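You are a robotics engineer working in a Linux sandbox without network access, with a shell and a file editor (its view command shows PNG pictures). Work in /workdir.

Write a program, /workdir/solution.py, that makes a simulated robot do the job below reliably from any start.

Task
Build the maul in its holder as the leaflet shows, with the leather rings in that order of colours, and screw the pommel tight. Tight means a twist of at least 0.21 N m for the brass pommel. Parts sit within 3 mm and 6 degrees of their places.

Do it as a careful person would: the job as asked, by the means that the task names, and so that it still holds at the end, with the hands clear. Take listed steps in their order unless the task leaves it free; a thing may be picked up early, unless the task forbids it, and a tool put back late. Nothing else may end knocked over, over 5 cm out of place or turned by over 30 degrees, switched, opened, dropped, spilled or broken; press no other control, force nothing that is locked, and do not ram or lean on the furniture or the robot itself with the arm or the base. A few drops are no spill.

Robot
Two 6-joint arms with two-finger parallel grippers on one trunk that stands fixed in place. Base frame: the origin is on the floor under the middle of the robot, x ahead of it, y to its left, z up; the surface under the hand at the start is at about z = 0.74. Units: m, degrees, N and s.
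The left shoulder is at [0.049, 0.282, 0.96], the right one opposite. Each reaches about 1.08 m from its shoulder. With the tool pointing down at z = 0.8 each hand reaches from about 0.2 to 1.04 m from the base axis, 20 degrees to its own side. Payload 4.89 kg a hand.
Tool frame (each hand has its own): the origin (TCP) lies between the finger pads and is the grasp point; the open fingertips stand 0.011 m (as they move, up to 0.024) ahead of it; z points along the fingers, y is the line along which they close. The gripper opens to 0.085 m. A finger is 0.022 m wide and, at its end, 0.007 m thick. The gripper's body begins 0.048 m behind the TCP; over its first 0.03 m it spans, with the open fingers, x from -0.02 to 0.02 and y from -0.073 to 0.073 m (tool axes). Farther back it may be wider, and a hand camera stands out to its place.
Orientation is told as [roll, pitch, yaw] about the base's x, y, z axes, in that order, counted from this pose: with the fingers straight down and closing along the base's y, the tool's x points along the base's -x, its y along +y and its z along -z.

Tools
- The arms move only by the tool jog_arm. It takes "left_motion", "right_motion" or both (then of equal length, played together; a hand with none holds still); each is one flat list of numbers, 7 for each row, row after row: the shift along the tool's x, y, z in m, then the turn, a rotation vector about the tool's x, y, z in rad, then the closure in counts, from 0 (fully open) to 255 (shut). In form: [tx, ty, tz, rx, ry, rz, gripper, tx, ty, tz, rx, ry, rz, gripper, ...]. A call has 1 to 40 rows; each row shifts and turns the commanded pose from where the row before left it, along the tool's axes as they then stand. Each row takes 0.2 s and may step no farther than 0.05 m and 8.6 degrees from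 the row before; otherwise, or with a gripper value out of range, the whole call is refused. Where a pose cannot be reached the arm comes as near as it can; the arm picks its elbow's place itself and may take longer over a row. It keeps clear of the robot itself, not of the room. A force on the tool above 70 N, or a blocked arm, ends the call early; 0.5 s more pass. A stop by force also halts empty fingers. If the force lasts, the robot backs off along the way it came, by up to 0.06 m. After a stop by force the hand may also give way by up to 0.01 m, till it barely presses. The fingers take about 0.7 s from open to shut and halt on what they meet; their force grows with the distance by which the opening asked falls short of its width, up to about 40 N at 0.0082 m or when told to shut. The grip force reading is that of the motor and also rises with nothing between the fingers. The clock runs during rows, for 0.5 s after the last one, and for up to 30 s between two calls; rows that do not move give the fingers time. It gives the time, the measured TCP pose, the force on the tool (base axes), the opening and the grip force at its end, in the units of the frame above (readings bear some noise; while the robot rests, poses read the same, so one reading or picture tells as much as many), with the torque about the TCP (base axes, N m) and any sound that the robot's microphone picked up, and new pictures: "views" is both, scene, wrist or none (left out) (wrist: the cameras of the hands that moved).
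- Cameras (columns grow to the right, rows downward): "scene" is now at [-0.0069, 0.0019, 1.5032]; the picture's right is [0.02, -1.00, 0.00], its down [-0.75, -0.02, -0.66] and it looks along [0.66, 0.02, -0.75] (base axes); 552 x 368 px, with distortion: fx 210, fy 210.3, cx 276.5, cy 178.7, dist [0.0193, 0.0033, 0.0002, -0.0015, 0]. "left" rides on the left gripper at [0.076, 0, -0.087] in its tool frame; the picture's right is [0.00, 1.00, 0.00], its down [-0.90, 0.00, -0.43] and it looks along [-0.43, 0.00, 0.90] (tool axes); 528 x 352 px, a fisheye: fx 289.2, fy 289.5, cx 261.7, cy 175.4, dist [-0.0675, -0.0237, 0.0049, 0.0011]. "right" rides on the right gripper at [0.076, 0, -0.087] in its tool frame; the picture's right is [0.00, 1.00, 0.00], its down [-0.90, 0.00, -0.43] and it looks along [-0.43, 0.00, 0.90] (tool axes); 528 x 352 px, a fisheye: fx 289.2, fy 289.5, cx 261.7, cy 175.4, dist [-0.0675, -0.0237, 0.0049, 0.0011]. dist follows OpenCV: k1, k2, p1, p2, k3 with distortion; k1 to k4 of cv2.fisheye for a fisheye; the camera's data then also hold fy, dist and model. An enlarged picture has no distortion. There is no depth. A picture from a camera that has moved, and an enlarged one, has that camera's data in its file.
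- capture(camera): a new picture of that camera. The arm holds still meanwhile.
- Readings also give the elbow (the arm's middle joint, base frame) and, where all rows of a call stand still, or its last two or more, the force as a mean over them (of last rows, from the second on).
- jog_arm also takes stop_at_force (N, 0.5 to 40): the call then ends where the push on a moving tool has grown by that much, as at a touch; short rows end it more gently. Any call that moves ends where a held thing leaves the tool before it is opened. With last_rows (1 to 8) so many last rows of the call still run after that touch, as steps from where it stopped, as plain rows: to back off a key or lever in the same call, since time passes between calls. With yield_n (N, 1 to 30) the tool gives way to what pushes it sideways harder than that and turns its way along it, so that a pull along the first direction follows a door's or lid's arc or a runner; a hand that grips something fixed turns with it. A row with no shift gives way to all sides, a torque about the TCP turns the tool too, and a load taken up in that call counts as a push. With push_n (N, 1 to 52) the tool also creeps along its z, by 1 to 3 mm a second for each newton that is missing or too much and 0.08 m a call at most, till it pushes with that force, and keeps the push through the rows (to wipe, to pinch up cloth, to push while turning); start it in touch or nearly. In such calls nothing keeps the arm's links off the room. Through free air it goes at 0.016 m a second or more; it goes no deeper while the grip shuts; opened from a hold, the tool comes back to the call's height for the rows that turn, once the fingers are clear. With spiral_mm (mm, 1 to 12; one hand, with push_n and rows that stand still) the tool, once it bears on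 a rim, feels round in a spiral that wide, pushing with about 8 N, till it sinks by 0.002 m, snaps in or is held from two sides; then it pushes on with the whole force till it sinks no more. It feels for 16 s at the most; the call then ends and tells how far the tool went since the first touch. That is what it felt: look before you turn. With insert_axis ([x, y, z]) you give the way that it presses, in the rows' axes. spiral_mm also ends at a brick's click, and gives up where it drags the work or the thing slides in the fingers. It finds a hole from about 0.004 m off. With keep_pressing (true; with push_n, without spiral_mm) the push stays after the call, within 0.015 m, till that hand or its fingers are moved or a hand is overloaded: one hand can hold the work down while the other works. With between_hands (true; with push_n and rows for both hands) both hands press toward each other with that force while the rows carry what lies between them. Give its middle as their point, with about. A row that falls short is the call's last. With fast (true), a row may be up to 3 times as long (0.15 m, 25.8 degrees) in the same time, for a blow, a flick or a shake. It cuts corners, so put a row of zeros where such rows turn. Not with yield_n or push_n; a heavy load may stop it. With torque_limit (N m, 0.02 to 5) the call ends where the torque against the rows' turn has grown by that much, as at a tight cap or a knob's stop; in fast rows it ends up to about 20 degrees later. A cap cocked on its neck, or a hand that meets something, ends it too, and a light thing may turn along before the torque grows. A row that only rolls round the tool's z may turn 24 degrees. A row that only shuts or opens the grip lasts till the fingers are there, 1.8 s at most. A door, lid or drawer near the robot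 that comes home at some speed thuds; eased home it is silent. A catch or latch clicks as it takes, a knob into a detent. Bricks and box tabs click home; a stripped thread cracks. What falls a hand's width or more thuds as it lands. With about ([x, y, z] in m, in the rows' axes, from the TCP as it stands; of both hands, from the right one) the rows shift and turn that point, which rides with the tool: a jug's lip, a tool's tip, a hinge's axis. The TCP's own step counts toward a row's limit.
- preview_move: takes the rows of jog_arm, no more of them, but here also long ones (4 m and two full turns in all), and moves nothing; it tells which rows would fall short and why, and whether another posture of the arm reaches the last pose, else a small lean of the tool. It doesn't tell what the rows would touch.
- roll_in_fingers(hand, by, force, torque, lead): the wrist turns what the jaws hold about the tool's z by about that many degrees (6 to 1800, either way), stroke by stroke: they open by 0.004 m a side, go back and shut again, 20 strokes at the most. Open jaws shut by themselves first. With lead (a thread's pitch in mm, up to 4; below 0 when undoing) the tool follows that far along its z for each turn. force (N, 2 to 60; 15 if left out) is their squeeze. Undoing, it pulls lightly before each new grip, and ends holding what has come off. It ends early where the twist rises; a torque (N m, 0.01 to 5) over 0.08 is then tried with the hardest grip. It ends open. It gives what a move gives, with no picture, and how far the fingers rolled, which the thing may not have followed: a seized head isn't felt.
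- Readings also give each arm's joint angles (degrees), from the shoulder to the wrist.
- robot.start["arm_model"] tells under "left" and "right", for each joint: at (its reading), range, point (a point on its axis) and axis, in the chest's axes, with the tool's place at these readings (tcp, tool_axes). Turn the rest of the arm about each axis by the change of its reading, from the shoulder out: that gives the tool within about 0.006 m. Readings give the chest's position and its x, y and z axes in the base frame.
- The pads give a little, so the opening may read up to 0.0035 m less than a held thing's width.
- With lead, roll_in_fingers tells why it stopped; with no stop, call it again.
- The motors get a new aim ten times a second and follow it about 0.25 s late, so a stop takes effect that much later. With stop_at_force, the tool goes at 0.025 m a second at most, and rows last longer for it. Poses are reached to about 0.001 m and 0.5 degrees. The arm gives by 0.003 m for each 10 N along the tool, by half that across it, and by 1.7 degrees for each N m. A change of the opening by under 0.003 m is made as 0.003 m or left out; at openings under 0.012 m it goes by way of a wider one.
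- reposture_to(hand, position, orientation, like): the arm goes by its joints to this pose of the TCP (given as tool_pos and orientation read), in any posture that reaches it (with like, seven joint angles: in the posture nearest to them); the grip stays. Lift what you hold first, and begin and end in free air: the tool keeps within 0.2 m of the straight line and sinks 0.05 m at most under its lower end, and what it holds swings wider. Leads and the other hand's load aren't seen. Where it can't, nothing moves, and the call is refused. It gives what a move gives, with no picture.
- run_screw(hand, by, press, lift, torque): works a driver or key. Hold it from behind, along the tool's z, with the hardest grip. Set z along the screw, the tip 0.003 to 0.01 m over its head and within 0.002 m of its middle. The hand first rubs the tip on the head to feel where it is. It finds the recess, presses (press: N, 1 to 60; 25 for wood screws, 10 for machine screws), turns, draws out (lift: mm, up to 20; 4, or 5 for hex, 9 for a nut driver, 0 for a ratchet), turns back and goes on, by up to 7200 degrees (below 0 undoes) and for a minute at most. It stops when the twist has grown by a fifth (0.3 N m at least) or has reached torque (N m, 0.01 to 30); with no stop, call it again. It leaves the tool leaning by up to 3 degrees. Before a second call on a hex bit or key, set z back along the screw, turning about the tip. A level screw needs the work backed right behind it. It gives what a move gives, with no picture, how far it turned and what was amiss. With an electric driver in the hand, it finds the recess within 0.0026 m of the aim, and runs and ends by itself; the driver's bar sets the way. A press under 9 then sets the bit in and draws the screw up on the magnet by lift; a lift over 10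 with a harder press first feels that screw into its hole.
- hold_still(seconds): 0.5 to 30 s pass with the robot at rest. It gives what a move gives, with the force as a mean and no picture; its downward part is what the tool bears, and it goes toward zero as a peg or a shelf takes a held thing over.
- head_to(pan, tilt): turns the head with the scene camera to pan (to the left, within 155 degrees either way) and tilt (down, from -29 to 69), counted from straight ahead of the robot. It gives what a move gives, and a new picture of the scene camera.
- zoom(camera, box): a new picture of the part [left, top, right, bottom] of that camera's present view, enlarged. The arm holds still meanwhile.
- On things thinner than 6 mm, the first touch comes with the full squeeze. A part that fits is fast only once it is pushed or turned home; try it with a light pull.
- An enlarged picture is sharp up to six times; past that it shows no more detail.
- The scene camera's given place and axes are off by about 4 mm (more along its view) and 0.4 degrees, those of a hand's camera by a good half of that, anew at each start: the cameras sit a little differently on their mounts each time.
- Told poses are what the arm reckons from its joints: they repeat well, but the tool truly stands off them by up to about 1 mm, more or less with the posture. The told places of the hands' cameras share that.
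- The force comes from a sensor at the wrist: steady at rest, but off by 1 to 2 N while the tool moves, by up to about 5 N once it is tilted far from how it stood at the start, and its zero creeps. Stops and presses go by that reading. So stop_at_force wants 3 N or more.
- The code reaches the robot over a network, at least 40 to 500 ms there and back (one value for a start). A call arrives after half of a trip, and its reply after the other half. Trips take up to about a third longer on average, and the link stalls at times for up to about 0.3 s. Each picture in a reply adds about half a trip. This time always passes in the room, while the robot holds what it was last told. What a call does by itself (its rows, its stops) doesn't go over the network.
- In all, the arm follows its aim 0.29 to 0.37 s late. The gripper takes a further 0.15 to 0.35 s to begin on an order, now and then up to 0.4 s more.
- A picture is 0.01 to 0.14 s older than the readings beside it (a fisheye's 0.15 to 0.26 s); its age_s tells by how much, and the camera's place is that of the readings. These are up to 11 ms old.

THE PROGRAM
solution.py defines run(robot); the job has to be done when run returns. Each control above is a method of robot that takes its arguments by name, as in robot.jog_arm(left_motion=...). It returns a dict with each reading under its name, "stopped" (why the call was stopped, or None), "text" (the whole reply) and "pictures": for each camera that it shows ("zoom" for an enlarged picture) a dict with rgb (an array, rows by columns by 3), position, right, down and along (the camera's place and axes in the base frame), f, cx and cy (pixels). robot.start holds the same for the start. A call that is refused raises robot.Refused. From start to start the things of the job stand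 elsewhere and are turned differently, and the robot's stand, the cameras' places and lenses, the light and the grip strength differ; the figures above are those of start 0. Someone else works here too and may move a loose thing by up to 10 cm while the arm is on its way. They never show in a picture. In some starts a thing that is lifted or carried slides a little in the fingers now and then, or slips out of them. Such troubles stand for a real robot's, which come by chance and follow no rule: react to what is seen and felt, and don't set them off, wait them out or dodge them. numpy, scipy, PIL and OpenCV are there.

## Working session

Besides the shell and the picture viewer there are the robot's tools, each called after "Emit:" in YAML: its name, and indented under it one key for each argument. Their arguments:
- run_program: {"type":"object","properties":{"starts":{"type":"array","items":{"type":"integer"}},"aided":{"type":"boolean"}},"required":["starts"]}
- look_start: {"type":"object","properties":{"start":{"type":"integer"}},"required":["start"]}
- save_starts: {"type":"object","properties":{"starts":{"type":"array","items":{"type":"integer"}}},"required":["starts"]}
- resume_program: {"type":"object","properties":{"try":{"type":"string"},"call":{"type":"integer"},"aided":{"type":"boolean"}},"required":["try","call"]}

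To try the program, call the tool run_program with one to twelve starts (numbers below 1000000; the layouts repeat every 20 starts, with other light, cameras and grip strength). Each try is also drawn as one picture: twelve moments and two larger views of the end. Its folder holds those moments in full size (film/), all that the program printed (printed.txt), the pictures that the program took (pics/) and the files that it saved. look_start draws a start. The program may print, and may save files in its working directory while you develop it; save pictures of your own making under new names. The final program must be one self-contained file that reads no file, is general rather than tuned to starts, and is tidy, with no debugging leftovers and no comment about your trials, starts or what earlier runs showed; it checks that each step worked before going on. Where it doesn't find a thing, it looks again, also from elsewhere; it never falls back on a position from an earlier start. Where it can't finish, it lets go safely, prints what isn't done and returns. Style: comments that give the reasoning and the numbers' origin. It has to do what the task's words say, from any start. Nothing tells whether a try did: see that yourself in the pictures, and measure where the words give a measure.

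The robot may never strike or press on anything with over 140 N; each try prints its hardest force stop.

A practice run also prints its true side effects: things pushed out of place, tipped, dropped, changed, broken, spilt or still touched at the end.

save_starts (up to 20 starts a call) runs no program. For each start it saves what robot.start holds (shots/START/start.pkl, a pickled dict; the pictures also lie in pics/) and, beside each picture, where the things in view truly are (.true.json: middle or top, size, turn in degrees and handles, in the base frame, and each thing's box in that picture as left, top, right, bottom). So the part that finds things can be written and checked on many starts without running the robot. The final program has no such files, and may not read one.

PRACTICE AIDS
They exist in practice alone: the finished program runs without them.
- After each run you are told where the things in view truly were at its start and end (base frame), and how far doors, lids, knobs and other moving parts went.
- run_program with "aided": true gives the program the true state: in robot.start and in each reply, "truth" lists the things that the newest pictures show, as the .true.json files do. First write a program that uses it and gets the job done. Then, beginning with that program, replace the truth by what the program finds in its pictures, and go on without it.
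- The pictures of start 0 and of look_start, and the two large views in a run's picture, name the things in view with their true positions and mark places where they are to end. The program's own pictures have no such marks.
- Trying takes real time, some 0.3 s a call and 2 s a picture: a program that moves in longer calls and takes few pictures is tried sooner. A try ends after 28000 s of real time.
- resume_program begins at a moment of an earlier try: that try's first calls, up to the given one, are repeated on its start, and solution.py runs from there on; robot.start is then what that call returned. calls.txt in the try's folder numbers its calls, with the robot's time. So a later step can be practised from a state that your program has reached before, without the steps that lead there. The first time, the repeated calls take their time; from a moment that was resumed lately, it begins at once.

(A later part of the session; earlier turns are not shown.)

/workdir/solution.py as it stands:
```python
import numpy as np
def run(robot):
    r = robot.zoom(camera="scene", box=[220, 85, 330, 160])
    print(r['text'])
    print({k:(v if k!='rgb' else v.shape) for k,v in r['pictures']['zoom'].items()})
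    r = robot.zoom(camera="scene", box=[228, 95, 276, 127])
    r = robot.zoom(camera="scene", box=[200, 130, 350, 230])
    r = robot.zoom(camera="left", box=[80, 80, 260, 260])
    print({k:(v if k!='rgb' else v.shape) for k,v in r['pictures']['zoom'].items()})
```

View /workdir/runs/003_start0/film.png

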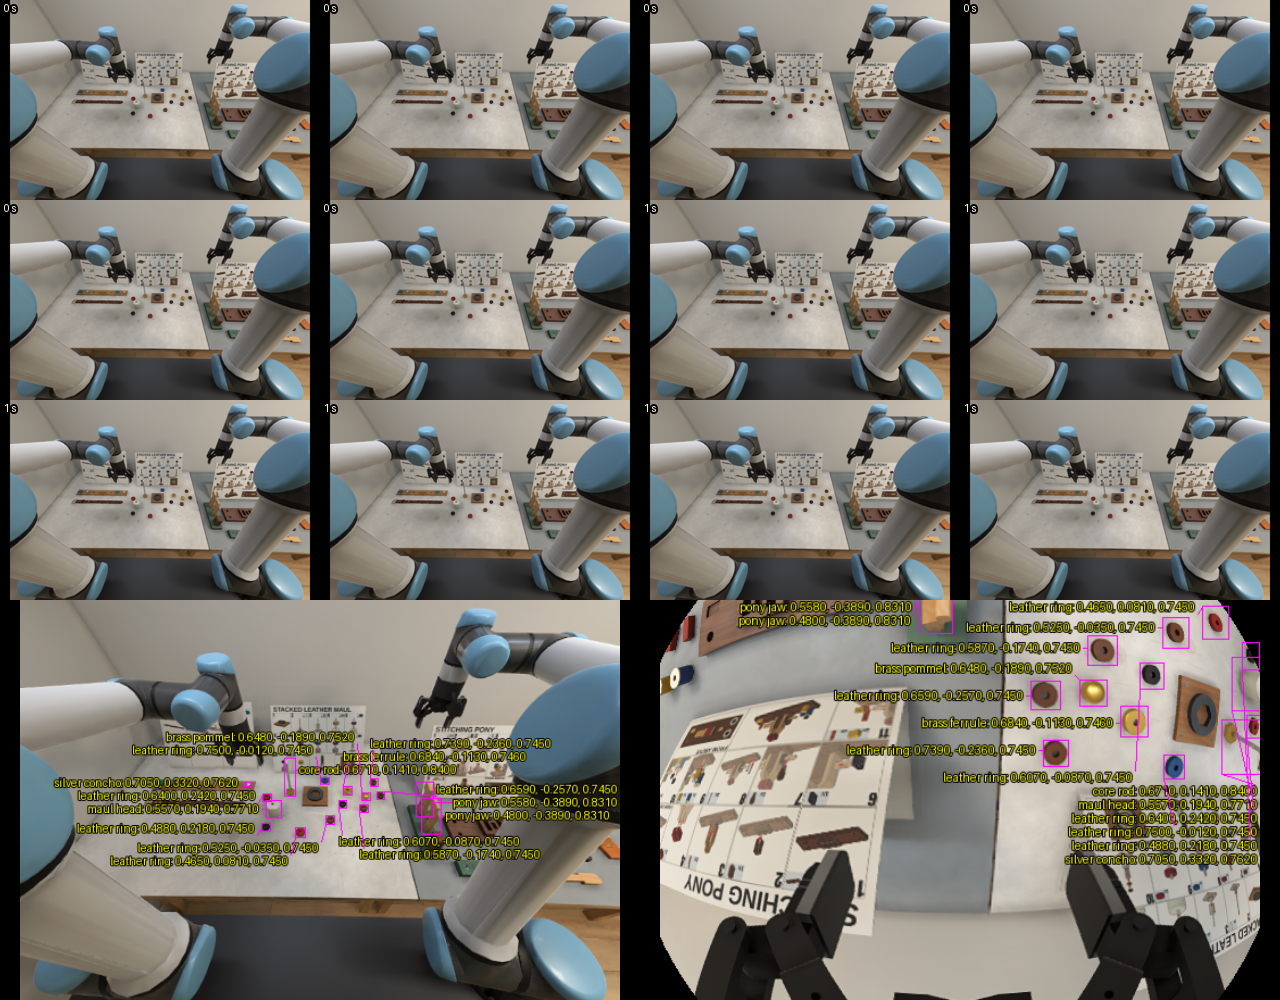

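View /workdir/runs/003_start0/pics/001_zoom.png

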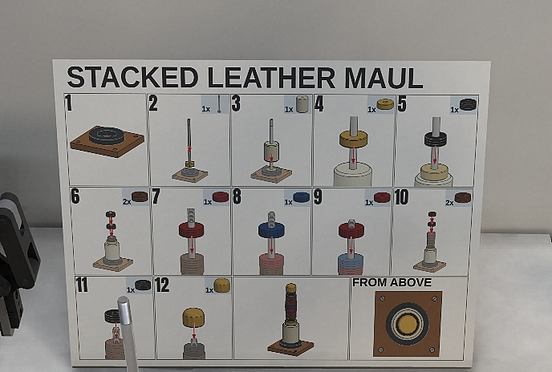

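View /workdir/runs/003_start0/pics/002_zoom.png

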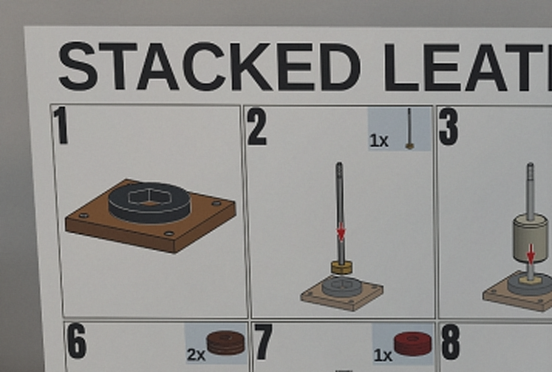

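View /workdir/runs/003_start0/pics/003_zoom.png

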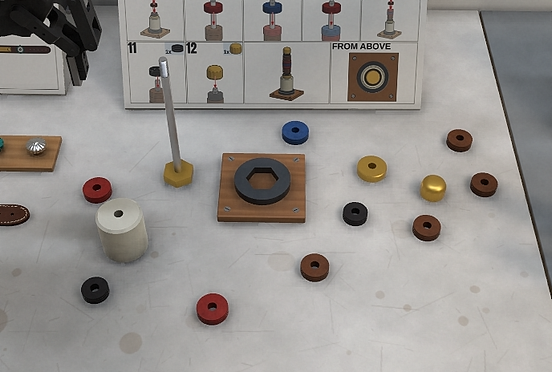

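View /workdir/runs/003_start0/pics/004_zoom.png

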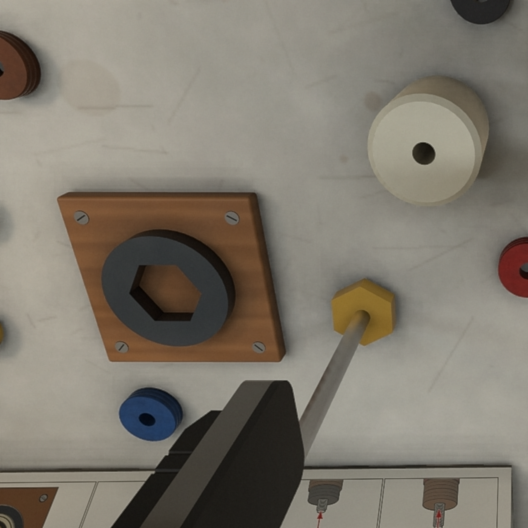

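View /workdir/pics/m0.png

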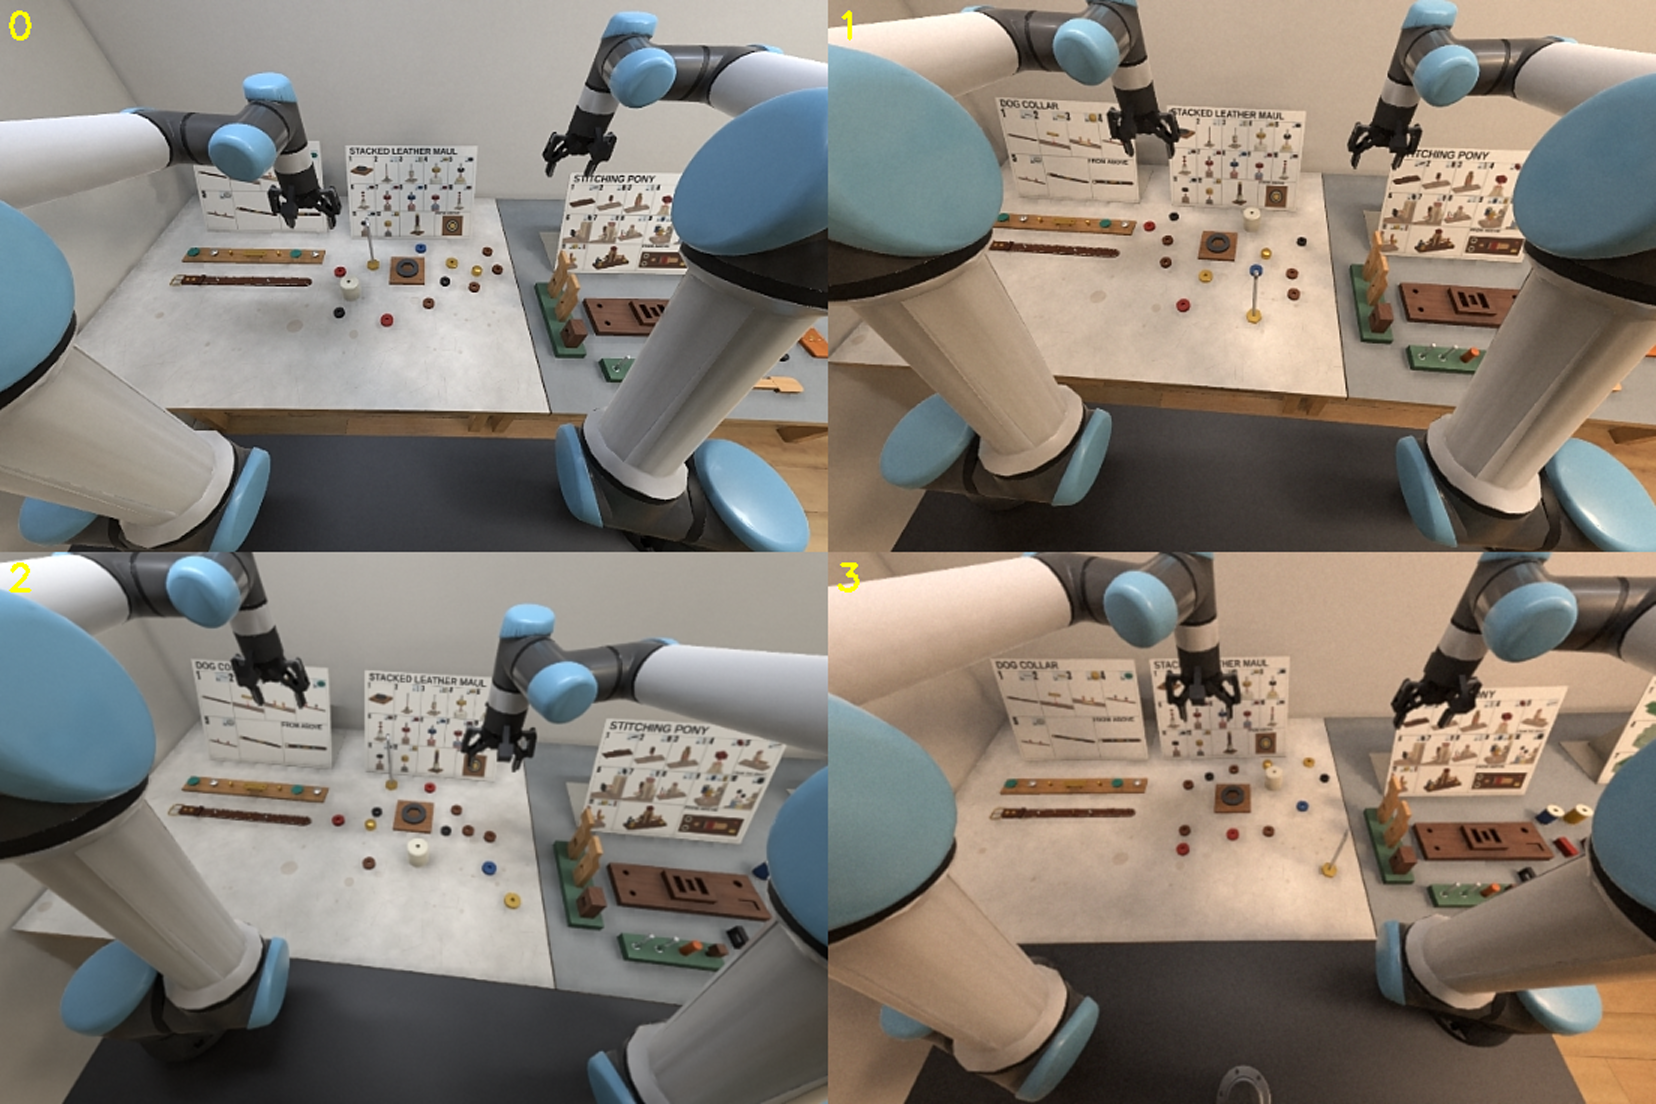

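```bash
cd /workdir; python3 - <<'EOF'
import json,pickle
for s in range(20):
    T={}
    d=pickle.load(open(f'shots/{s}/start.pkl','rb'))
    for c in ['scene','left','right']:
        for t in json.load(open(f'shots/{s}/pics/000_{c}.true.json'))['things']:
            T[(t['name'],tuple(t['centre']))]=t
    print(s,'L',d['left_tool_pos'],'R',d['right_tool_pos'],d['head pan, tilt'], d['chest position'])
    print('   ',' | '.join(f"{t['name'].split()[-1]} {t['centre'][0]:.3f},{t['centre'][1]:.3f} d{t['size'][0]*1000:.0f} h{t['size'][2]*1000:.0f}"+(f" yaw{t['yaw']} z{t['foot_top_z']}" if 'rod' in t['name'] else '') for t in sorted(T.values(),key=lambda t:t['name']) if 'pony' not in t['name']))
EOF
```

```text
0 L [0.5524, 0.2456, 1.0203] R [0.6865, -0.3677, 1.0786] [1.4, 48.6] [0.0, 0.0002, 0.96]
    ferrule 0.684,-0.113 d39 h12 | pommel 0.648,-0.189 d32 h24 | rod 0.671,0.141 d42 h199 yaw-3.0 z[0.74, 0.939] | ring 0.607,-0.087 d31 h11 | ring 0.525,-0.035 d34 h11 | ring 0.587,-0.174 d34 h11 | ring 0.640,0.242 d36 h11 | ring 0.750,-0.012 d37 h11 | ring 0.465,0.081 d36 h11 | ring 0.739,-0.236 d34 h11 | ring 0.659,-0.257 d34 h11 | ring 0.488,0.218 d31 h11 | head 0.557,0.194 d54 h62 | concho 0.705,0.332 d23 h11
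1 L [0.6448, 0.2658, 1.0619] R [0.6852, -0.2568, 1.0309] [4.0, 52.1] [-0.0, 0.0, 0.9601]
    ferrule 0.532,0.152 d39 h12 | pommel 0.625,-0.016 d32 h24 | rod 0.414,0.009 d42 h199 yaw80.0 z[0.74, 0.939] | ring 0.686,-0.124 d31 h11 | ring 0.560,-0.093 d34 h11 | ring 0.574,0.275 d34 h11 | ring 0.715,0.359 d36 h11 | ring 0.564,0.010 d37 h11 | ring 0.433,0.197 d36 h11 | ring 0.491,-0.096 d34 h11 | ring 0.660,0.288 d34 h11 | ring 0.766,0.290 d31 h11 | head 0.743,0.034 d54 h62 | concho 0.705,0.432 d23 h11
2 L [0.6172, 0.3763, 1.0832] R [0.5512, -0.0997, 1.0051] [6.4, 51.1] [0.0001, -0.0, 0.9602]
    ferrule 0.364,-0.186 d39 h12 | pommel 0.552,0.198 d32 h24 | rod 0.719,0.164 d42 h199 yaw60.0 z[0.74, 0.939] | ring 0.604,0.190 d31 h11 | ring 0.429,0.179 d34 h11 | ring 0.637,-0.043 d34 h11 | ring 0.720,0.043 d36 h11 | ring 0.449,-0.133 d37 h11 | ring 0.561,0.295 d36 h11 | ring 0.564,-0.078 d34 h11 | ring 0.550,-0.138 d34 h11 | ring 0.557,-0.016 d31 h11 | head 0.459,0.054 d54 h62 | concho 0.655,0.382 d23 h11
3 L [0.5555, 0.0739, 1.0786] R [0.5375, -0.3777, 1.0677] [0.0, 55.0] [-0.0, -0.0002, 0.96]
    ferrule 0.751,-0.222 d39 h12 | pommel 0.737,-0.083 d32 h24 | rod 0.354,-0.226 d42 h199 yaw-106.0 z[0.74, 0.939] | ring 0.679,-0.264 d31 h11 | ring 0.721,0.029 d34 h11 | ring 0.656,0.173 d34 h11 | ring 0.468,0.029 d36 h11 | ring 0.566,-0.180 d37 h11 | ring 0.420,0.165 d36 h11 | ring 0.477,-0.074 d34 h11 | ring 0.482,0.167 d34 h11 | ring 0.691,0.108 d31 h11 | head 0.656,-0.096 d54 h62 | block 0.352,-0.395 d31 h82
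4 L [0.6852, 0.2129, 1.0118] R [0.7168, -0.2983, 0.9952] [-0.9, 51.1] [-0.0001, 0.0001, 0.9599]
    ferrule 0.455,-0.072 d39 h12 | pommel 0.689,-0.162 d32 h24 | rod 0.701,-0.247 d42 h199 yaw-74.0 z[0.74, 0.939] | ring 0.437,0.004 d31 h11 | ring 0.671,0.162 d34 h11 | ring 0.657,0.091 d34 h11 | ring 0.587,0.090 d36 h11 | ring 0.611,-0.223 d37 h11 | ring 0.569,-0.017 d36 h11 | ring 0.418,0.075 d34 h11 | ring 0.576,-0.121 d34 h11 | ring 0.526,0.128 d31 h11 | rosette 0.705,0.344 d36 h4 | head 0.770,0.163 d54 h62 | concho 0.705,0.282 d23 h11
5 L [0.5044, 0.2454, 1.0791] R [0.5844, -0.2869, 1.0387] [-1.7, 55.4] [0.0003, 0.0002, 0.9599]
    ferrule 0.721,-0.164 d39 h12 | pommel 0.494,0.004 d32 h24 | rod 0.457,-0.082 d42 h199 yaw-151.0 z[0.74, 0.939] | rack 0.430,-0.395 d72 h24 | ring 0.722,0.037 d31 h11 | ring 0.694,0.103 d34 h11 | ring 0.439,0.012 d34 h11 | ring 0.582,0.273 d36 h11 | ring 0.721,-0.247 d37 h11 | ring 0.616,0.146 d36 h11 | ring 0.491,-0.161 d34 h11 | ring 0.626,-0.216 d34 h11 | ring 0.554,-0.113 d31 h11 | head 0.365,0.201 d54 h62
6 L [0.5509, 0.2765, 0.9958] R [0.6889, -0.2497, 1.0317] [-3.0, 49.9] [0.0001, -0.0001, 0.9598]
    ferrule 0.496,-0.021 d39 h12 | pommel 0.696,-0.120 d32 h24 | rod 0.710,-0.041 d42 h199 yaw43.0 z[0.74, 0.939] | ring 0.467,-0.098 d31 h11 | ring 0.570,0.192 d34 h11 | ring 0.442,-0.199 d34 h11 | ring 0.632,0.251 d36 h11 | ring 0.735,-0.248 d37 h11 | ring 0.695,0.110 d36 h11 | ring 0.605,-0.115 d34 h11 | ring 0.507,-0.236 d34 h11 | ring 0.470,0.234 d31 h11 | rosette 0.655,0.394 d36 h4 | head 0.448,0.078 d54 h62 | concho 0.655,0.332 d23 h11
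7 L [0.559, 0.0415, 1.0392] R [0.6087, -0.4099, 1.0906] [-21.2, 46.7] [-0.0001, -0.0001, 0.96]
    ferrule 0.753,-0.098 d39 h12 | pommel 0.502,-0.181 d32 h24 | rod 0.685,-0.199 d42 h199 yaw62.0 z[0.74, 0.939] | ring 0.489,-0.312 d31 h11 | ring 0.765,0.055 d34 h11 | ring 0.424,-0.135 d34 h11 | ring 0.571,0.029 d36 h11 | ring 0.563,-0.366 d37 h11 | ring 0.579,-0.174 d36 h11 | ring 0.531,-0.106 d34 h11 | ring 0.741,-0.265 d34 h11 | ring 0.590,0.103 d31 h11 | head 0.678,0.096 d54 h62 | concho 0.705,0.232 d23 h11
8 L [0.6853, 0.2309, 0.9959] R [0.5896, -0.358, 1.0501] [-8.4, 51.0] [0.0001, -0.0001, 0.9601]
    ferrule 0.443,-0.157 d39 h12 | pommel 0.380,-0.098 d32 h24 | rod 0.635,-0.305 d42 h199 yaw157.0 z[0.74, 0.939] | ring 0.714,-0.163 d31 h11 | ring 0.600,0.136 d34 h11 | ring 0.559,-0.307 d34 h11 | ring 0.598,0.217 d36 h11 | ring 0.610,-0.140 d37 h11 | ring 0.457,-0.035 d36 h11 | ring 0.714,-0.026 d34 h11 | ring 0.703,-0.308 d34 h11 | ring 0.465,0.187 d31 h11 | rosette 0.655,0.344 d36 h4 | head 0.714,0.178 d54 h62 | concho 0.655,0.282 d23 h11
9 L [0.6708, 0.2612, 1.0501] R [0.5821, -0.2245, 1.0081] [0.0, 53.1] [-0.0001, 0.0001, 0.9601]
    ferrule 0.557,-0.083 d39 h12 | pommel 0.340,-0.096 d32 h24 | rod 0.633,-0.146 d42 h199 yaw51.0 z[0.74, 0.939] | ring 0.469,-0.029 d31 h11 | ring 0.498,0.241 d34 h11 | ring 0.507,-0.162 d34 h11 | ring 0.337,0.151 d36 h11 | ring 0.427,0.035 d37 h11 | ring 0.665,0.195 d36 h11 | ring 0.679,0.124 d34 h11 | ring 0.450,0.146 d34 h11 | ring 0.377,0.239 d31 h11 | head 0.553,0.173 d54 h62 | concho 0.655,0.332 d23 h11
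10 L [0.5239, 0.1991, 1.0186] R [0.5858, -0.2896, 1.0401] [4.4, 51.4] [0.0001, -0.0001, 0.96]
    ferrule 0.480,-0.189 d39 h12 | pommel 0.403,-0.148 d32 h24 | rod 0.697,-0.114 d42 h199 yaw105.0 z[0.74, 0.939] | rack 0.430,-0.345 d72 h24 | ring 0.515,-0.034 d31 h11 | ring 0.554,-0.136 d34 h11 | ring 0.666,0.180 d34 h11 | ring 0.556,0.172 d36 h11 | ring 0.373,-0.014 d37 h11 | ring 0.471,0.233 d36 h11 | ring 0.385,-0.091 d34 h11 | ring 0.476,0.088 d34 h11 | ring 0.717,0.043 d31 h11 | head 0.617,0.295 d54 h62
11 L [0.4892, 0.3372, 1.0461] R [0.5439, -0.1347, 1.0685] [4.8, 50.7] [-0.0001, -0.0001, 0.9599]
    ferrule 0.607,-0.133 d39 h12 | pommel 0.787,0.012 d32 h24 | rod 0.662,0.213 d42 h199 yaw-94.0 z[0.74, 0.939] | ring 0.463,-0.219 d31 h11 | ring 0.540,-0.104 d34 h11 | ring 0.509,0.035 d34 h11 | ring 0.726,0.250 d36 h11 | ring 0.577,-0.042 d37 h11 | ring 0.427,0.202 d36 h11 | ring 0.774,0.121 d34 h11 | ring 0.421,-0.164 d34 h11 | ring 0.578,0.299 d31 h11 | head 0.705,-0.073 d54 h62 | concho 0.705,0.382 d23 h11
12 L [0.6778, 0.4109, 1.0496] R [0.5628, -0.2269, 1.0391] [18.3, 44.6] [0.0001, -0.0001, 0.9601]
    ferrule 0.572,-0.113 d39 h12 | pommel 0.717,0.182 d32 h24 | rod 0.435,-0.149 d42 h199 yaw-125.0 z[0.74, 0.939] | ring 0.724,-0.034 d31 h11 | ring 0.444,0.051 d34 h11 | ring 0.445,0.149 d34 h11 | ring 0.513,0.070 d36 h11 | ring 0.630,-0.005 d37 h11 | ring 0.501,0.213 d36 h11 | ring 0.369,0.004 d34 h11 | ring 0.590,0.269 d34 h11 | ring 0.672,0.367 d31 h11 | head 0.514,0.370 d54 h62 | concho 0.655,0.432 d23 h11
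13 L [0.5459, 0.1262, 0.9841] R [0.5397, -0.3108, 1.0134] [7.4, 51.7] [0.0001, 0.0001, 0.96]
    ferrule 0.852,-0.123 d39 h12 | pommel 0.679,-0.096 d32 h24 | rod 0.454,-0.120 d42 h199 yaw-109.0 z[0.74, 0.939] | ring 0.471,-0.210 d31 h11 | ring 0.528,-0.083 d34 h11 | ring 0.740,-0.010 d34 h11 | ring 0.424,0.154 d36 h11 | ring 0.738,0.152 d37 h11 | ring 0.481,0.059 d36 h11 | ring 0.737,-0.175 d34 h11 | ring 0.525,0.158 d34 h11 | ring 0.605,0.243 d31 h11 | head 0.707,0.236 d54 h62 | block 0.402,-0.345 d31 h82
14 L [0.6419, 0.3039, 1.0087] R [0.7099, -0.267, 1.0146] [5.7, 49.1] [-0.0001, -0.0001, 0.9599]
    ferrule 0.552,-0.090 d39 h12 | pommel 0.630,-0.040 d32 h24 | rod 0.727,0.113 d42 h199 yaw156.0 z[0.74, 0.939] | ring 0.580,0.313 d31 h11 | ring 0.441,0.302 d34 h11 | ring 0.501,0.085 d34 h11 | ring 0.574,0.031 d36 h11 | ring 0.477,-0.024 d37 h11 | ring 0.497,0.297 d36 h11 | ring 0.545,-0.187 d34 h11 | ring 0.420,0.042 d34 h11 | ring 0.419,0.194 d31 h11 | rosette 0.655,0.494 d36 h4 | head 0.713,0.269 d54 h62 | concho 0.655,0.432 d23 h11
15 L [0.5462, 0.1239, 0.9877] R [0.5683, -0.2865, 1.0419] [-6.5, 52.6] [-0.0, 0.0001, 0.9599]
    ferrule 0.587,-0.254 d39 h12 | pommel 0.570,-0.164 d32 h24 | rod 0.521,-0.052 d42 h199 yaw-8.0 z[0.74, 0.939] | ring 0.394,-0.061 d31 h11 | ring 0.438,0.182 d34 h11 | ring 0.681,0.026 d34 h11 | ring 0.548,0.104 d36 h11 | ring 0.518,-0.285 d37 h11 | ring 0.632,0.126 d36 h11 | ring 0.644,-0.135 d34 h11 | ring 0.467,-0.168 d34 h11 | ring 0.490,0.038 d31 h11 | head 0.758,0.213 d54 h62 | concho 0.655,0.282 d23 h11
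16 L [0.6953, 0.3455, 1.0156] R [0.5596, -0.2777, 1.0417] [3.4, 51.8] [0.0001, -0.0, 0.96]
    ferrule 0.672,0.185 d39 h12 | pommel 0.756,-0.152 d32 h24 | rod 0.612,-0.140 d42 h199 yaw40.0 z[0.74, 0.939] | ring 0.697,-0.075 d31 h11 | ring 0.434,-0.082 d34 h11 | ring 0.491,0.096 d34 h11 | ring 0.622,0.249 d36 h11 | ring 0.645,-0.253 d37 h11 | ring 0.418,0.008 d36 h11 | ring 0.517,-0.015 d34 h11 | ring 0.729,0.007 d34 h11 | ring 0.784,0.252 d31 h11 | head 0.581,0.154 d54 h62 | concho 0.705,0.332 d23 h11
17 L [0.5772, 0.1739, 1.0216] R [0.6345, -0.2241, 1.0916] [-0.8, 46.8] [0.0002, 0.0001, 0.96]
    ferrule 0.675,-0.221 d39 h12 | pommel 0.766,-0.121 d32 h24 | rod 0.803,-0.051 d42 h199 yaw-115.0 z[0.74, 0.939] | ring 0.701,-0.059 d31 h11 | ring 0.827,0.114 d34 h11 | ring 0.688,-0.124 d34 h11 | ring 0.514,-0.109 d36 h11 | ring 0.599,0.024 d37 h11 | ring 0.564,-0.044 d36 h11 | ring 0.672,0.227 d34 h11 | ring 0.740,-0.218 d34 h11 | ring 0.766,0.132 d31 h11 | head 0.476,-0.001 d54 h62 | concho 0.755,0.332 d23 h11
18 L [0.6139, 0.3002, 1.0223] R [0.6173, -0.2853, 0.9879] [1.2, 49.1] [-0.0001, -0.0, 0.96]
    ferrule 0.765,-0.195 d39 h12 | pommel 0.683,-0.097 d32 h24 | rod 0.605,0.012 d42 h199 yaw55.0 z[0.74, 0.939] | rack 0.530,-0.395 d72 h24 | ring 0.770,-0.080 d31 h11 | ring 0.805,0.050 d34 h11 | ring 0.532,-0.134 d34 h11 | ring 0.689,0.152 d36 h11 | ring 0.489,-0.244 d37 h11 | ring 0.563,0.205 d36 h11 | ring 0.636,-0.184 d34 h11 | ring 0.586,0.086 d34 h11 | ring 0.772,0.237 d31 h11 | head 0.800,0.132 d54 h62
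19 L [0.5512, 0.103, 1.0854] R [0.5697, -0.3624, 1.0392] [-1.5, 52.0] [-0.0, -0.0, 0.9601]
    ferrule 0.555,-0.058 d39 h12 | pommel 0.389,-0.100 d32 h24 | rod 0.462,-0.102 d42 h199 yaw123.0 z[0.74, 0.939] | ring 0.701,-0.117 d31 h11 | ring 0.683,0.183 d34 h11 | ring 0.532,0.030 d34 h11 | ring 0.432,-0.004 d36 h11 | ring 0.699,-0.211 d37 h11 | ring 0.432,0.060 d36 h11 | ring 0.768,-0.265 d34 h11 | ring 0.531,-0.153 d34 h11 | ring 0.449,0.166 d31 h11 | head 0.676,0.106 d54 h62 | block 0.402,-0.445 d31 h82
```

```bash
cd /workdir; python3 - <<'EOF'
import pickle, numpy as np, cv2
ims=[]
for s in range(4,20):
    d=pickle.load(open(f'shots/{s}/start.pkl','rb'))
    im=d['pictures']['scene']['rgb'][50:280,130:430].copy()
    cv2.putText(im,str(s),(5,25),0,0.8,(255,255,0),2)
    ims.append(im)
cv2.imwrite(f'pics/mall.png',cv2.resize(np.vstack([np.hstack(ims[k:k+4]) for k in range(0,16,4)]),None,fx=1.5,fy=1.5,interpolation=cv2.INTER_CUBIC)[...,::-1])
EOF
```

```text
(no output)
```

View /workdir/pics/mall.png

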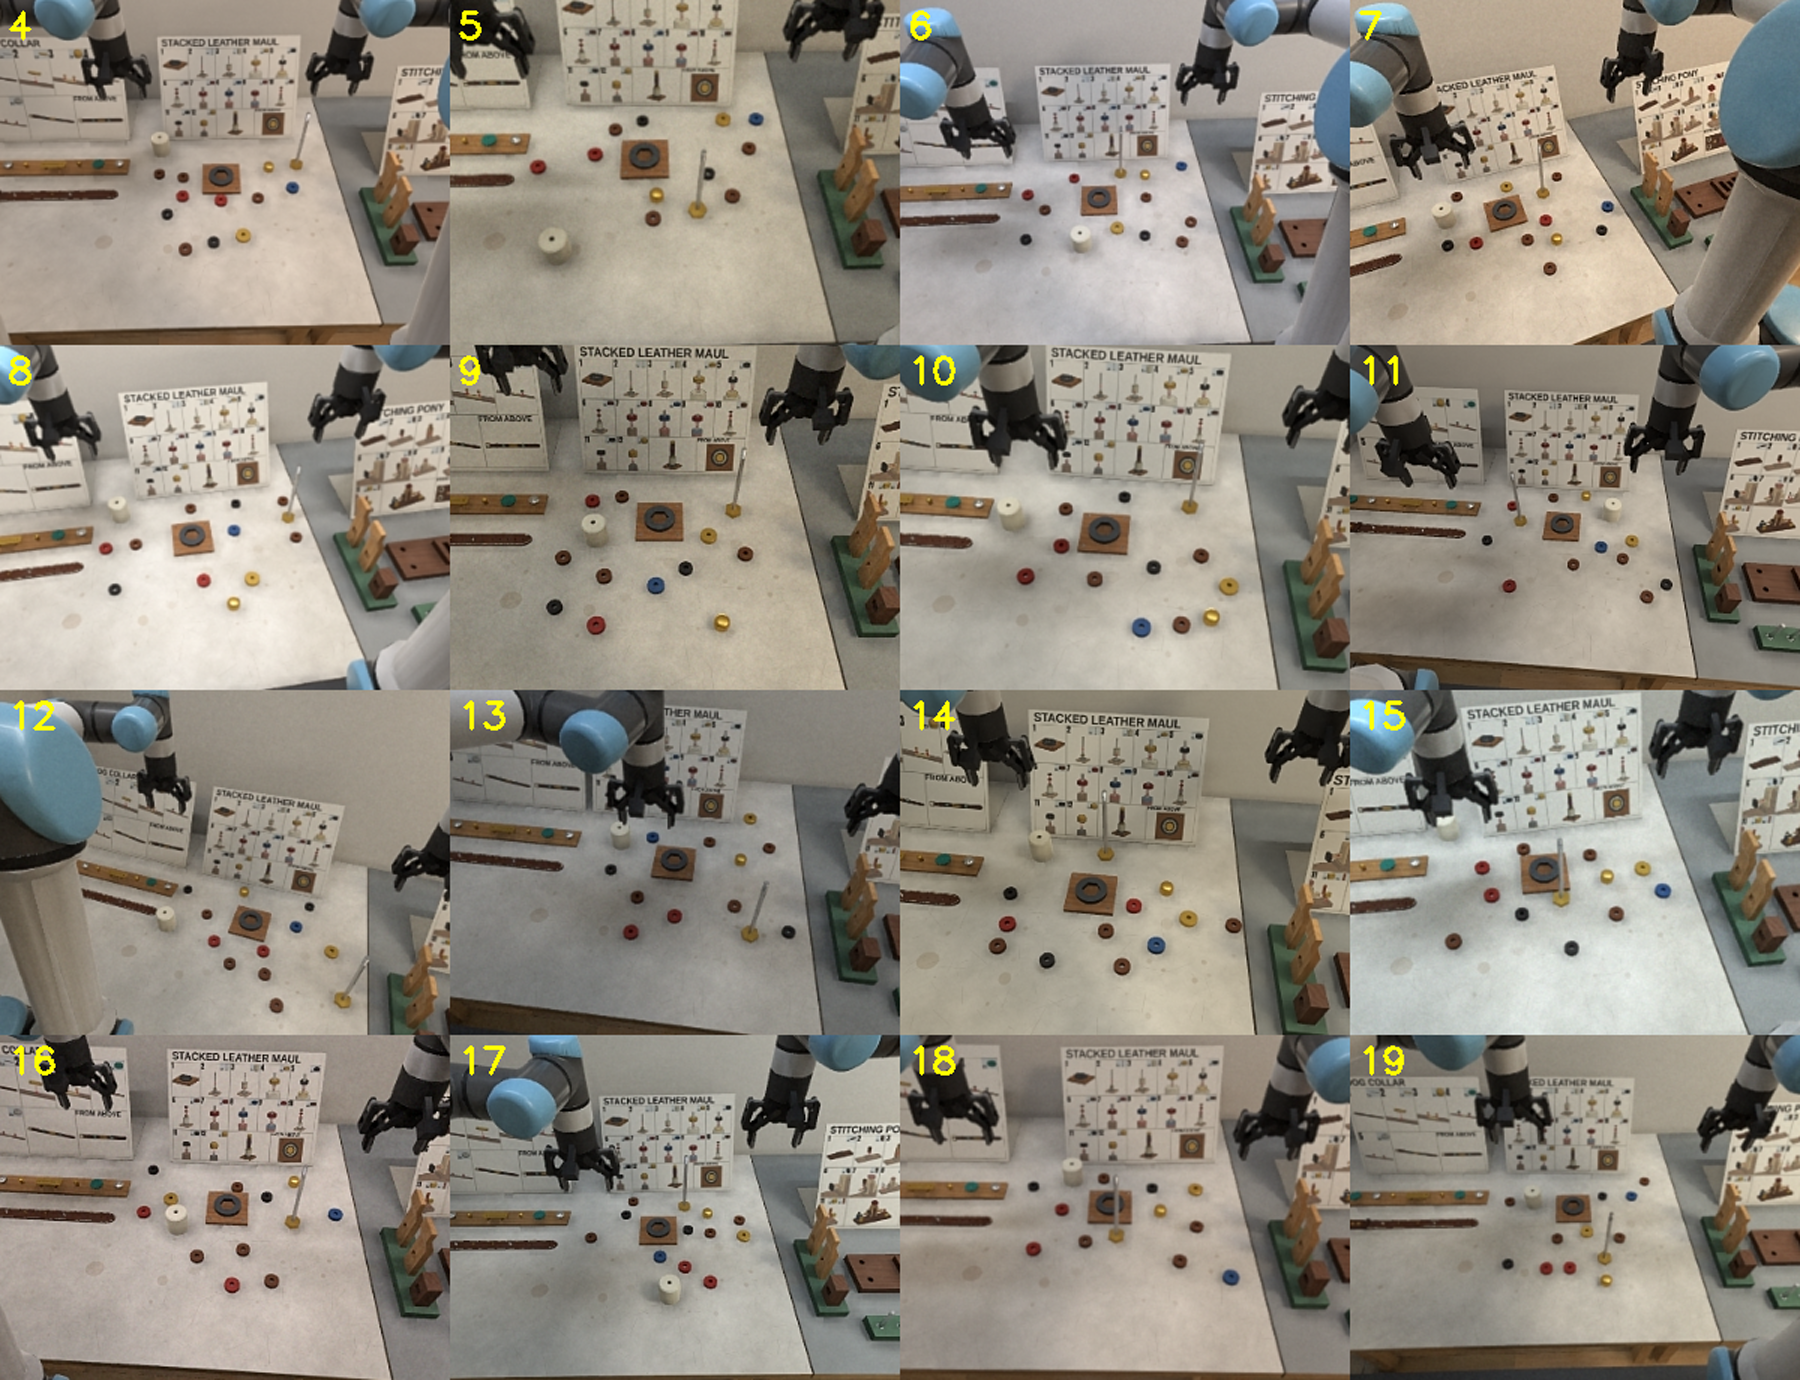

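```bash
mkdir -p /workdir/dev; cd /workdir; cat > dev/lib0.py <<'EOF'
import numpy as np, cv2, pickle
from scipy.spatial.transform import Rotation as Rot
R0 = np.diag([-1.0, 1.0, -1.0])
CAM = np.array([0.076, 0, -0.087])
def hand_rot(yaw=0.0, tilt=0.0):
    return Rot.from_euler('ZY', [yaw, -tilt], degrees=True).as_matrix() @ R0
def rpy2R(o):
    return Rot.from_euler('xyz', o, degrees=True).as_matrix() @ R0
class Bot:
    def __init__(s, robot):
        s.r = robot; s.last = robot.start; s.grip = {'left':0,'right':0}; s.log=[]
    def pose(s, h):
        return np.array(s.last[h+'_tool_pos'], float), rpy2R(s.last[h+'_orientation'])
    def call(s, name, **kw):
        r = getattr(s.r, name)(**kw)
        if 'left_tool_pos' in r: s.last = r
        return r
    def rows(s, h, targets, step=0.04, turn=8.0):
        p, R = s.pose(h); out=[]
        for (q, Q, g) in targets:
            Q = R if Q is None else Q
            q = np.array(q,float)
            rv = Rot.from_matrix(R.T@Q).as_rotvec()
            n = int(max(1, np.ceil(np.linalg.norm(q-p)/step), np.ceil(np.degrees(np.linalg.norm(rv))/turn)))
            d=(q-p)/n; dR=Rot.from_rotvec(rv/n).as_matrix()
            for i in range(n):
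                out.append(list(R.T@d)+list(rv/n)+[g]); R=R@dR
            p=q
        return out
    def go(s, h, p, R=None, g=None, step=0.04, still=0, **kw):
        if g is not None: s.grip[h]=g
        rows = s.rows(h, [(p,R,s.grip[h])], step)+[[0]*6+[s.grip[h]]]*still
        for i in range(0,len(rows),40):
            r = s.call('jog_arm', **{h+'_motion':[float(v) for row in rows[i:i+40] for v in row]}, **kw)
            if r['stopped']: print('STOP', r['stopped']); break
        q,Q = s.pose(h)
        print(h,'go',np.round(p,4),'err mm',np.round((q-p)*1000,1), 'rot', None if R is None else np.round(np.degrees(Rot.from_matrix(Q@R.T).as_rotvec()),2),'F',r[h+'_wrist_force'],'w',r[h+'_grip_width'],r[h+'_finger_force'],'t',r['time_s'])
        return r
    def zoom_at(s, cam, P, half):
        if cam=='scene': c = s.scene
        else:
            p,R = s.pose(cam)
            c0 = s.r.start['pictures'][cam]
            c = dict(c0); c['position']=p+R@CAM; c['right']=R@[0,1,0]; c['down']=R@[-0.902,0,-0.431]; c['along']=R@[-0.431,0,0.902]
        u,v = project(c, P)
        H,W = c['rgb'].shape[:2]
        hw,hh = half if isinstance(half,tuple) else (half,half)
        u=min(max(u,hw),W-hw); v=min(max(v,hh),H-hh)
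        r = s.r.zoom(camera=cam, box=[int(round(x)) for x in (u-hw,v-hh,u+hw,v+hh)])
        return r['pictures']['zoom']
def project(c,P):
    d=np.asarray(P,float)-c['position']
    x,y,z=d@c['right'],d@c['down'],d@c['along']
    a,b=x/z,y/z
    r=np.hypot(a,b)
    if c.get('model')=='fisheye':
        t=np.arctan(r); k=c['dist']; s=t*(1+k[0]*t**2+k[1]*t**4+k[2]*t**6+k[3]*t**8)/np.maximum(r,1e-9)
    elif c.get('model')=='radial':
        k=c['dist']; s=1+k[0]*r**2+k[1]*r**4
    else: s=1
    return c['cx']+c['f']*a*s, c['cy']+c.get('fy',c['f'])*b*s
def truth(r,name):
    t=r['truth']
    t=t['things'] if isinstance(t,dict) else t
    return [x for x in t if x['name']==name]
EOF
cat > dev/e1.py <<'EOF'
def run(robot):
    b=Bot(robot); b.scene=robot.start['pictures']['scene']
    print(robot.start['truth'])
    rod=np.array([0.671,0.141,0.939]); head=np.array([0.557,0.194,0.802]); hold=np.array([0.645,0.018,0.762])
    # side view of rod tip with tilt 30
    R=hand_rot(0,30)
    r=b.go('left',rod+[-0.01,0,0.05],R,views='both')
    print(r['text'])
    b.zoom_at('left',rod,44)
    b.zoom_at('scene',b.pose('left')[0]+[-0.05,0,0.03],45)
    R=hand_rot(90,0)
    r=b.go('left',[0.5,0.2,1.05],R)
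    b.zoom_at('scene',b.pose('left')[0]+[0,-0.03,0.06],50)
    R=hand_rot(0,0)
    r=b.go('left',head+[0.076,0.03,0.17],R,views='wrist')
    b.zoom_at('left',head,44)
    r=b.go('right',hold+[0.02,-0.1,0.3],R)
    r=b.go('right',hold+[0.05,0,0.09],R,views='both')
    b.zoom_at('right',hold,110)
    pom=np.array([0.648,-0.189,0.752])
    r=b.go('right',pom+[0.05,0,0.09],R)
    r=b.go('right',pom+[0.0,0,0.05],hand_rot(0,30),views='both')
    b.zoom_at('right',pom,44)
    b.zoom_at('right',[0.684,-0.113,0.746],44)
    ring=np.array([0.587,-0.174,0.751])
    r=b.go('right',ring+[0.07,0,0.06],R,views='wrist')
    b.zoom_at('right',ring,44)
EOF
cat dev/lib0.py dev/e1.py > solution.py
```

```text
(no output)
```

Emit:
run_program:
  starts: [0]
  aided: true

```text
start 0: the program ran to its end; ended at 19 s after 16 calls; force stops 0; side effects: none; picture: runs/004_start0/film.png
truly, at the start (base frame, m): core rod middle [0.671, 0.141, 0.84], turned -3.0 degrees; maul head middle [0.557, 0.194, 0.771], turned -12.0 degrees; brass ferrule middle [0.684, -0.113, 0.746], turned 171.0 degrees; leather ring middle [0.607, -0.087, 0.745], turned -33.0 degrees; leather ring middle [0.525, -0.035, 0.745], turned -28.0 degrees; leather ring middle [0.587, -0.174, 0.745], turned -97.0 degrees; leather ring middle [0.64, 0.242, 0.745], turned 89.0 degrees; leather ring middle [0.75, -0.012, 0.745], turned -103.0 degrees; leather ring middle [0.465, 0.081, 0.745], turned -145.0 degrees; leather ring middle [0.739, -0.236, 0.745], turned -126.0 degrees; leather ring middle [0.659, -0.257, 0.745], turned 123.0 degrees; leather ring middle [0.488, 0.218, 0.745], turned 24.0 degrees; brass pommel middle [0.648, -0.189, 0.752], turned 16.0 degrees; pony jaw middle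 [0.558, -0.389, 0.831], turned -90.0 degrees; silver concho middle [0.705, 0.332, 0.762], turned 90.0 degrees; pony jaw middle [0.48, -0.389, 0.831], turned -90.0 degrees
truly, at the end (base frame, m): core rod middle [0.671, 0.141, 0.84], turned -3.0 degrees; maul head middle [0.557, 0.194, 0.771], turned -12.0 degrees; brass ferrule middle [0.684, -0.113, 0.746], turned 171.0 degrees; leather ring middle [0.607, -0.087, 0.745], turned -33.0 degrees; leather ring middle [0.525, -0.035, 0.745], turned -28.0 degrees; leather ring middle [0.587, -0.174, 0.745], turned -97.0 degrees; leather ring middle [0.64, 0.242, 0.745], turned 89.0 degrees; leather ring middle [0.75, -0.012, 0.745], turned -103.0 degrees; leather ring middle [0.465, 0.081, 0.745], turned -145.0 degrees; leather ring middle [0.739, -0.236, 0.745], turned -126.0 degrees; leather ring middle [0.659, -0.257, 0.745], turned 123.0 degrees; leather ring middle [0.488, 0.218, 0.745], turned 24.0 degrees; brass pommel middle [0.648, -0.189, 0.752], turned 16.0 degrees; pony jaw middle [0.558, -0.389, 0.831], turned -90.0 degrees; silver concho middle [0.705, 0.332, 0.762], turned 90.0 degrees; pony jaw middle [0.48, -0.389, 0.831], turned -90.0 degrees
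0.034, 0.011], 'yaw': 123.0, 'tilt': 0, 'foot_top_z': [0.74, 0.751]}, {'name': 'leather ring', 'centre': [0.488, 0.218, 0.745], 'size': [0.031, 0.031, 0.011], 'yaw': 24.0, 'tilt': 0, 'foot_top_z': [0.74, 0.751]}, {'name': 'brass pommel', 'centre': [0.648, -0.189, 0.752], 'size': [0.032, 0.032, 0.024], 'yaw': 16.0, 'tilt': 0, 'foot_top_z': [0.74, 0.764]}, {'name': 'pony jaw', 'centre': [0.558, -0.389, 0.831], 'size': [0.028, 0.044, 0.168], 'yaw': -90.0, 'tilt': 0, 'foot_top_z': [0.747, 0.915]}, {'name': 'silver concho', 'centre': [0.705, 0.332, 0.762], 'size': [0.023, 0.023, 0.011], 'yaw': 90.0, 'tilt': 0, 'foot_top_z': [0.757, 0.768]}, {'name': 'pony jaw', 'centre': [0.48, -0.389, 0.831], 'size': [0.028, 0.044, 0.168], 'yaw': -90.0, 'tilt': 0, 'foot_top_z': [0.747, 0.915]}]
left go [0.661 0.141 0.989] err mm [-0.6 -0.3  0.4] rot [-0.   0.4  0.2] F [2.2, -1.1, 1.0] w 0.0851 0.0 t 1.5
time_s: 1.5
left_tool_pos: [0.6604, 0.1407, 0.9894]
left_orientation: [0.0, -29.6, 0.2]
left_wrist_force: [2.2, -1.1, 1.0]
left_ft_torque: [0.17, 0.34, 0.09]
left_grip_width: 0.0851
left_finger_force: 0.0
left_joint angles: [16.2, 17.0, 0.0, 106.2, 151.8, 98.0, 14.4]
left_elbow: [0.1771, 0.3791, 1.367]
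right_tool_pos: [0.6863, -0.3678, 1.079]
right_orientation: [-0.2, -0.1, 0.1]
right_wrist_force: [-0.4, 0.1, 0.7]
right_ft_torque: [0.0, -0.04, 0.0]
right_grip_width: 0.0851
right_finger_force: 0.1
right_joint angles: [-7.5, 17.0, 0.0, 79.6, 96.8, 90.2, -7.6]
right_elbow: [0.184, -0.4291, 1.3659]
left joints allow a turn about the tool's z of: [190.0, -160.0]
chest position: [-0.0001, 0.0002, 0.96]
chest axes: [[1.0, -0.0001, 0.0001], [0.0001, 1.0, 0.0], [-0.0001, 0.0, 1.0]]
head pan, tilt: [1.4, 48.6]
left go [0.5  0.2  1.05] err mm [ 0.2  0.6 -1.5] rot [ 0.1 -0.3 -0.2] F [1.2, 0.1, 0.3] w 0.0851 0.0 t 5.1
left go [0.633 0.224 0.972] err mm [ 0.7 -0.8 -0. ] rot [-0.2  0.  -0.3] F [0.6, -0.6, 0.7] w 0.0851 0.1 t 8.4
right go [ 0.665 -0.082  1.062] err mm [-0.4  0.1  0.1] rot [-0.3 -0.1  0.1] F [0.0, -0.9, -0.9] w 0.0851 0.1 t 11.0
right go [0.695 0.018 0.852] err mm [0.4 1.1 0.7] rot [0.2 0.1 0.1] F [0.0, -0.5, 0.0] w 0.0851 0.0 t 12.9
right go [ 0.698 -0.189  0.842] err mm [-1.  -1.3 -0.7] rot [ 0.   0.  -0.4] F [-0.1, 0.0, 0.0] w 0.0851 0.1 t 15.3
right go [ 0.648 -0.189  0.802] err mm [-0.2  0.7 -0.1] rot [ 0.35 -0.2   0.2 ] F [0.5, -0.3, 1.2] w 0.0851 0.0 t 16.8
right go [ 0.657 -0.174  0.811] err mm [0.2 0.1 0. ] rot [-0.1  0.2 -0.3] F [-0.5, -0.2, -0.5] w 0.0851 0.1 t 18.8
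```

```bash
cd /workdir; ls runs/004_start0/pics/*.png; cat > dev/mont.py <<'EOF'
import sys, cv2, numpy as np, os
def mont(files, out, cols=3, size=528):
    ims=[]
    for f in files:
        im=cv2.imread(f) if isinstance(f,str) else f
        s=size/max(im.shape[:2]); im=cv2.resize(im,None,fx=s,fy=s,interpolation=cv2.INTER_AREA if s<1 else cv2.INTER_CUBIC)
        ims.append(im)
        if isinstance(f,str): cv2.putText(im,os.path.basename(f)[:-4],(4,16),0,0.5,(0,255,255),1)
    rows=[]
    for k in range(0,len(ims),cols):
        r=ims[k:k+cols]; H=max(i.shape[0] for i in r)
        c=np.zeros((H,size*cols,3),np.uint8)
        for j,i in enumerate(r): c[:i.shape[0],j*size:j*size+i.shape[1]]=i
        rows.append(c)
    cv2.imwrite(out,np.vstack(rows))
if __name__=='__main__':
    run=sys.argv[1]; cols=int(sys.argv[2]); size=int(sys.argv[3])
    import glob
    d=glob.glob(f'/workdir/runs/{run}*')[0]
    fs=[]
    for a in sys.argv[4:]: fs+=sorted(glob.glob(f'{d}/pics/{a}*.png')) or sorted(glob.glob(f'{d}/{a}*.png'))
    mont(fs,'/workdir/pics/v.png',cols,size)
EOF
python3 dev/mont.py 004 3 528 '0*zoom'
```

```text
runs/004_start0/pics/000_left.png
runs/004_start0/pics/000_right.png
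runs/004_start0/pics/000_scene.png
runs/004_start0/pics/001_left.png
runs/004_start0/pics/001_scene.png
runs/004_start0/pics/002_zoom.png
runs/004_start0/pics/003_zoom.png
runs/004_start0/pics/005_zoom.png
runs/004_start0/pics/006_left.png
runs/004_start0/pics/008_zoom.png
runs/004_start0/pics/010_right.png
runs/004_start0/pics/010_scene.png
runs/004_start0/pics/011_zoom.png
runs/004_start0/pics/013_right.png
runs/004_start0/pics/013_scene.png
runs/004_start0/pics/014_zoom.png
runs/004_start0/pics/015_zoom.png
runs/004_start0/pics/016_right.png
runs/004_start0/pics/017_zoom.png
```

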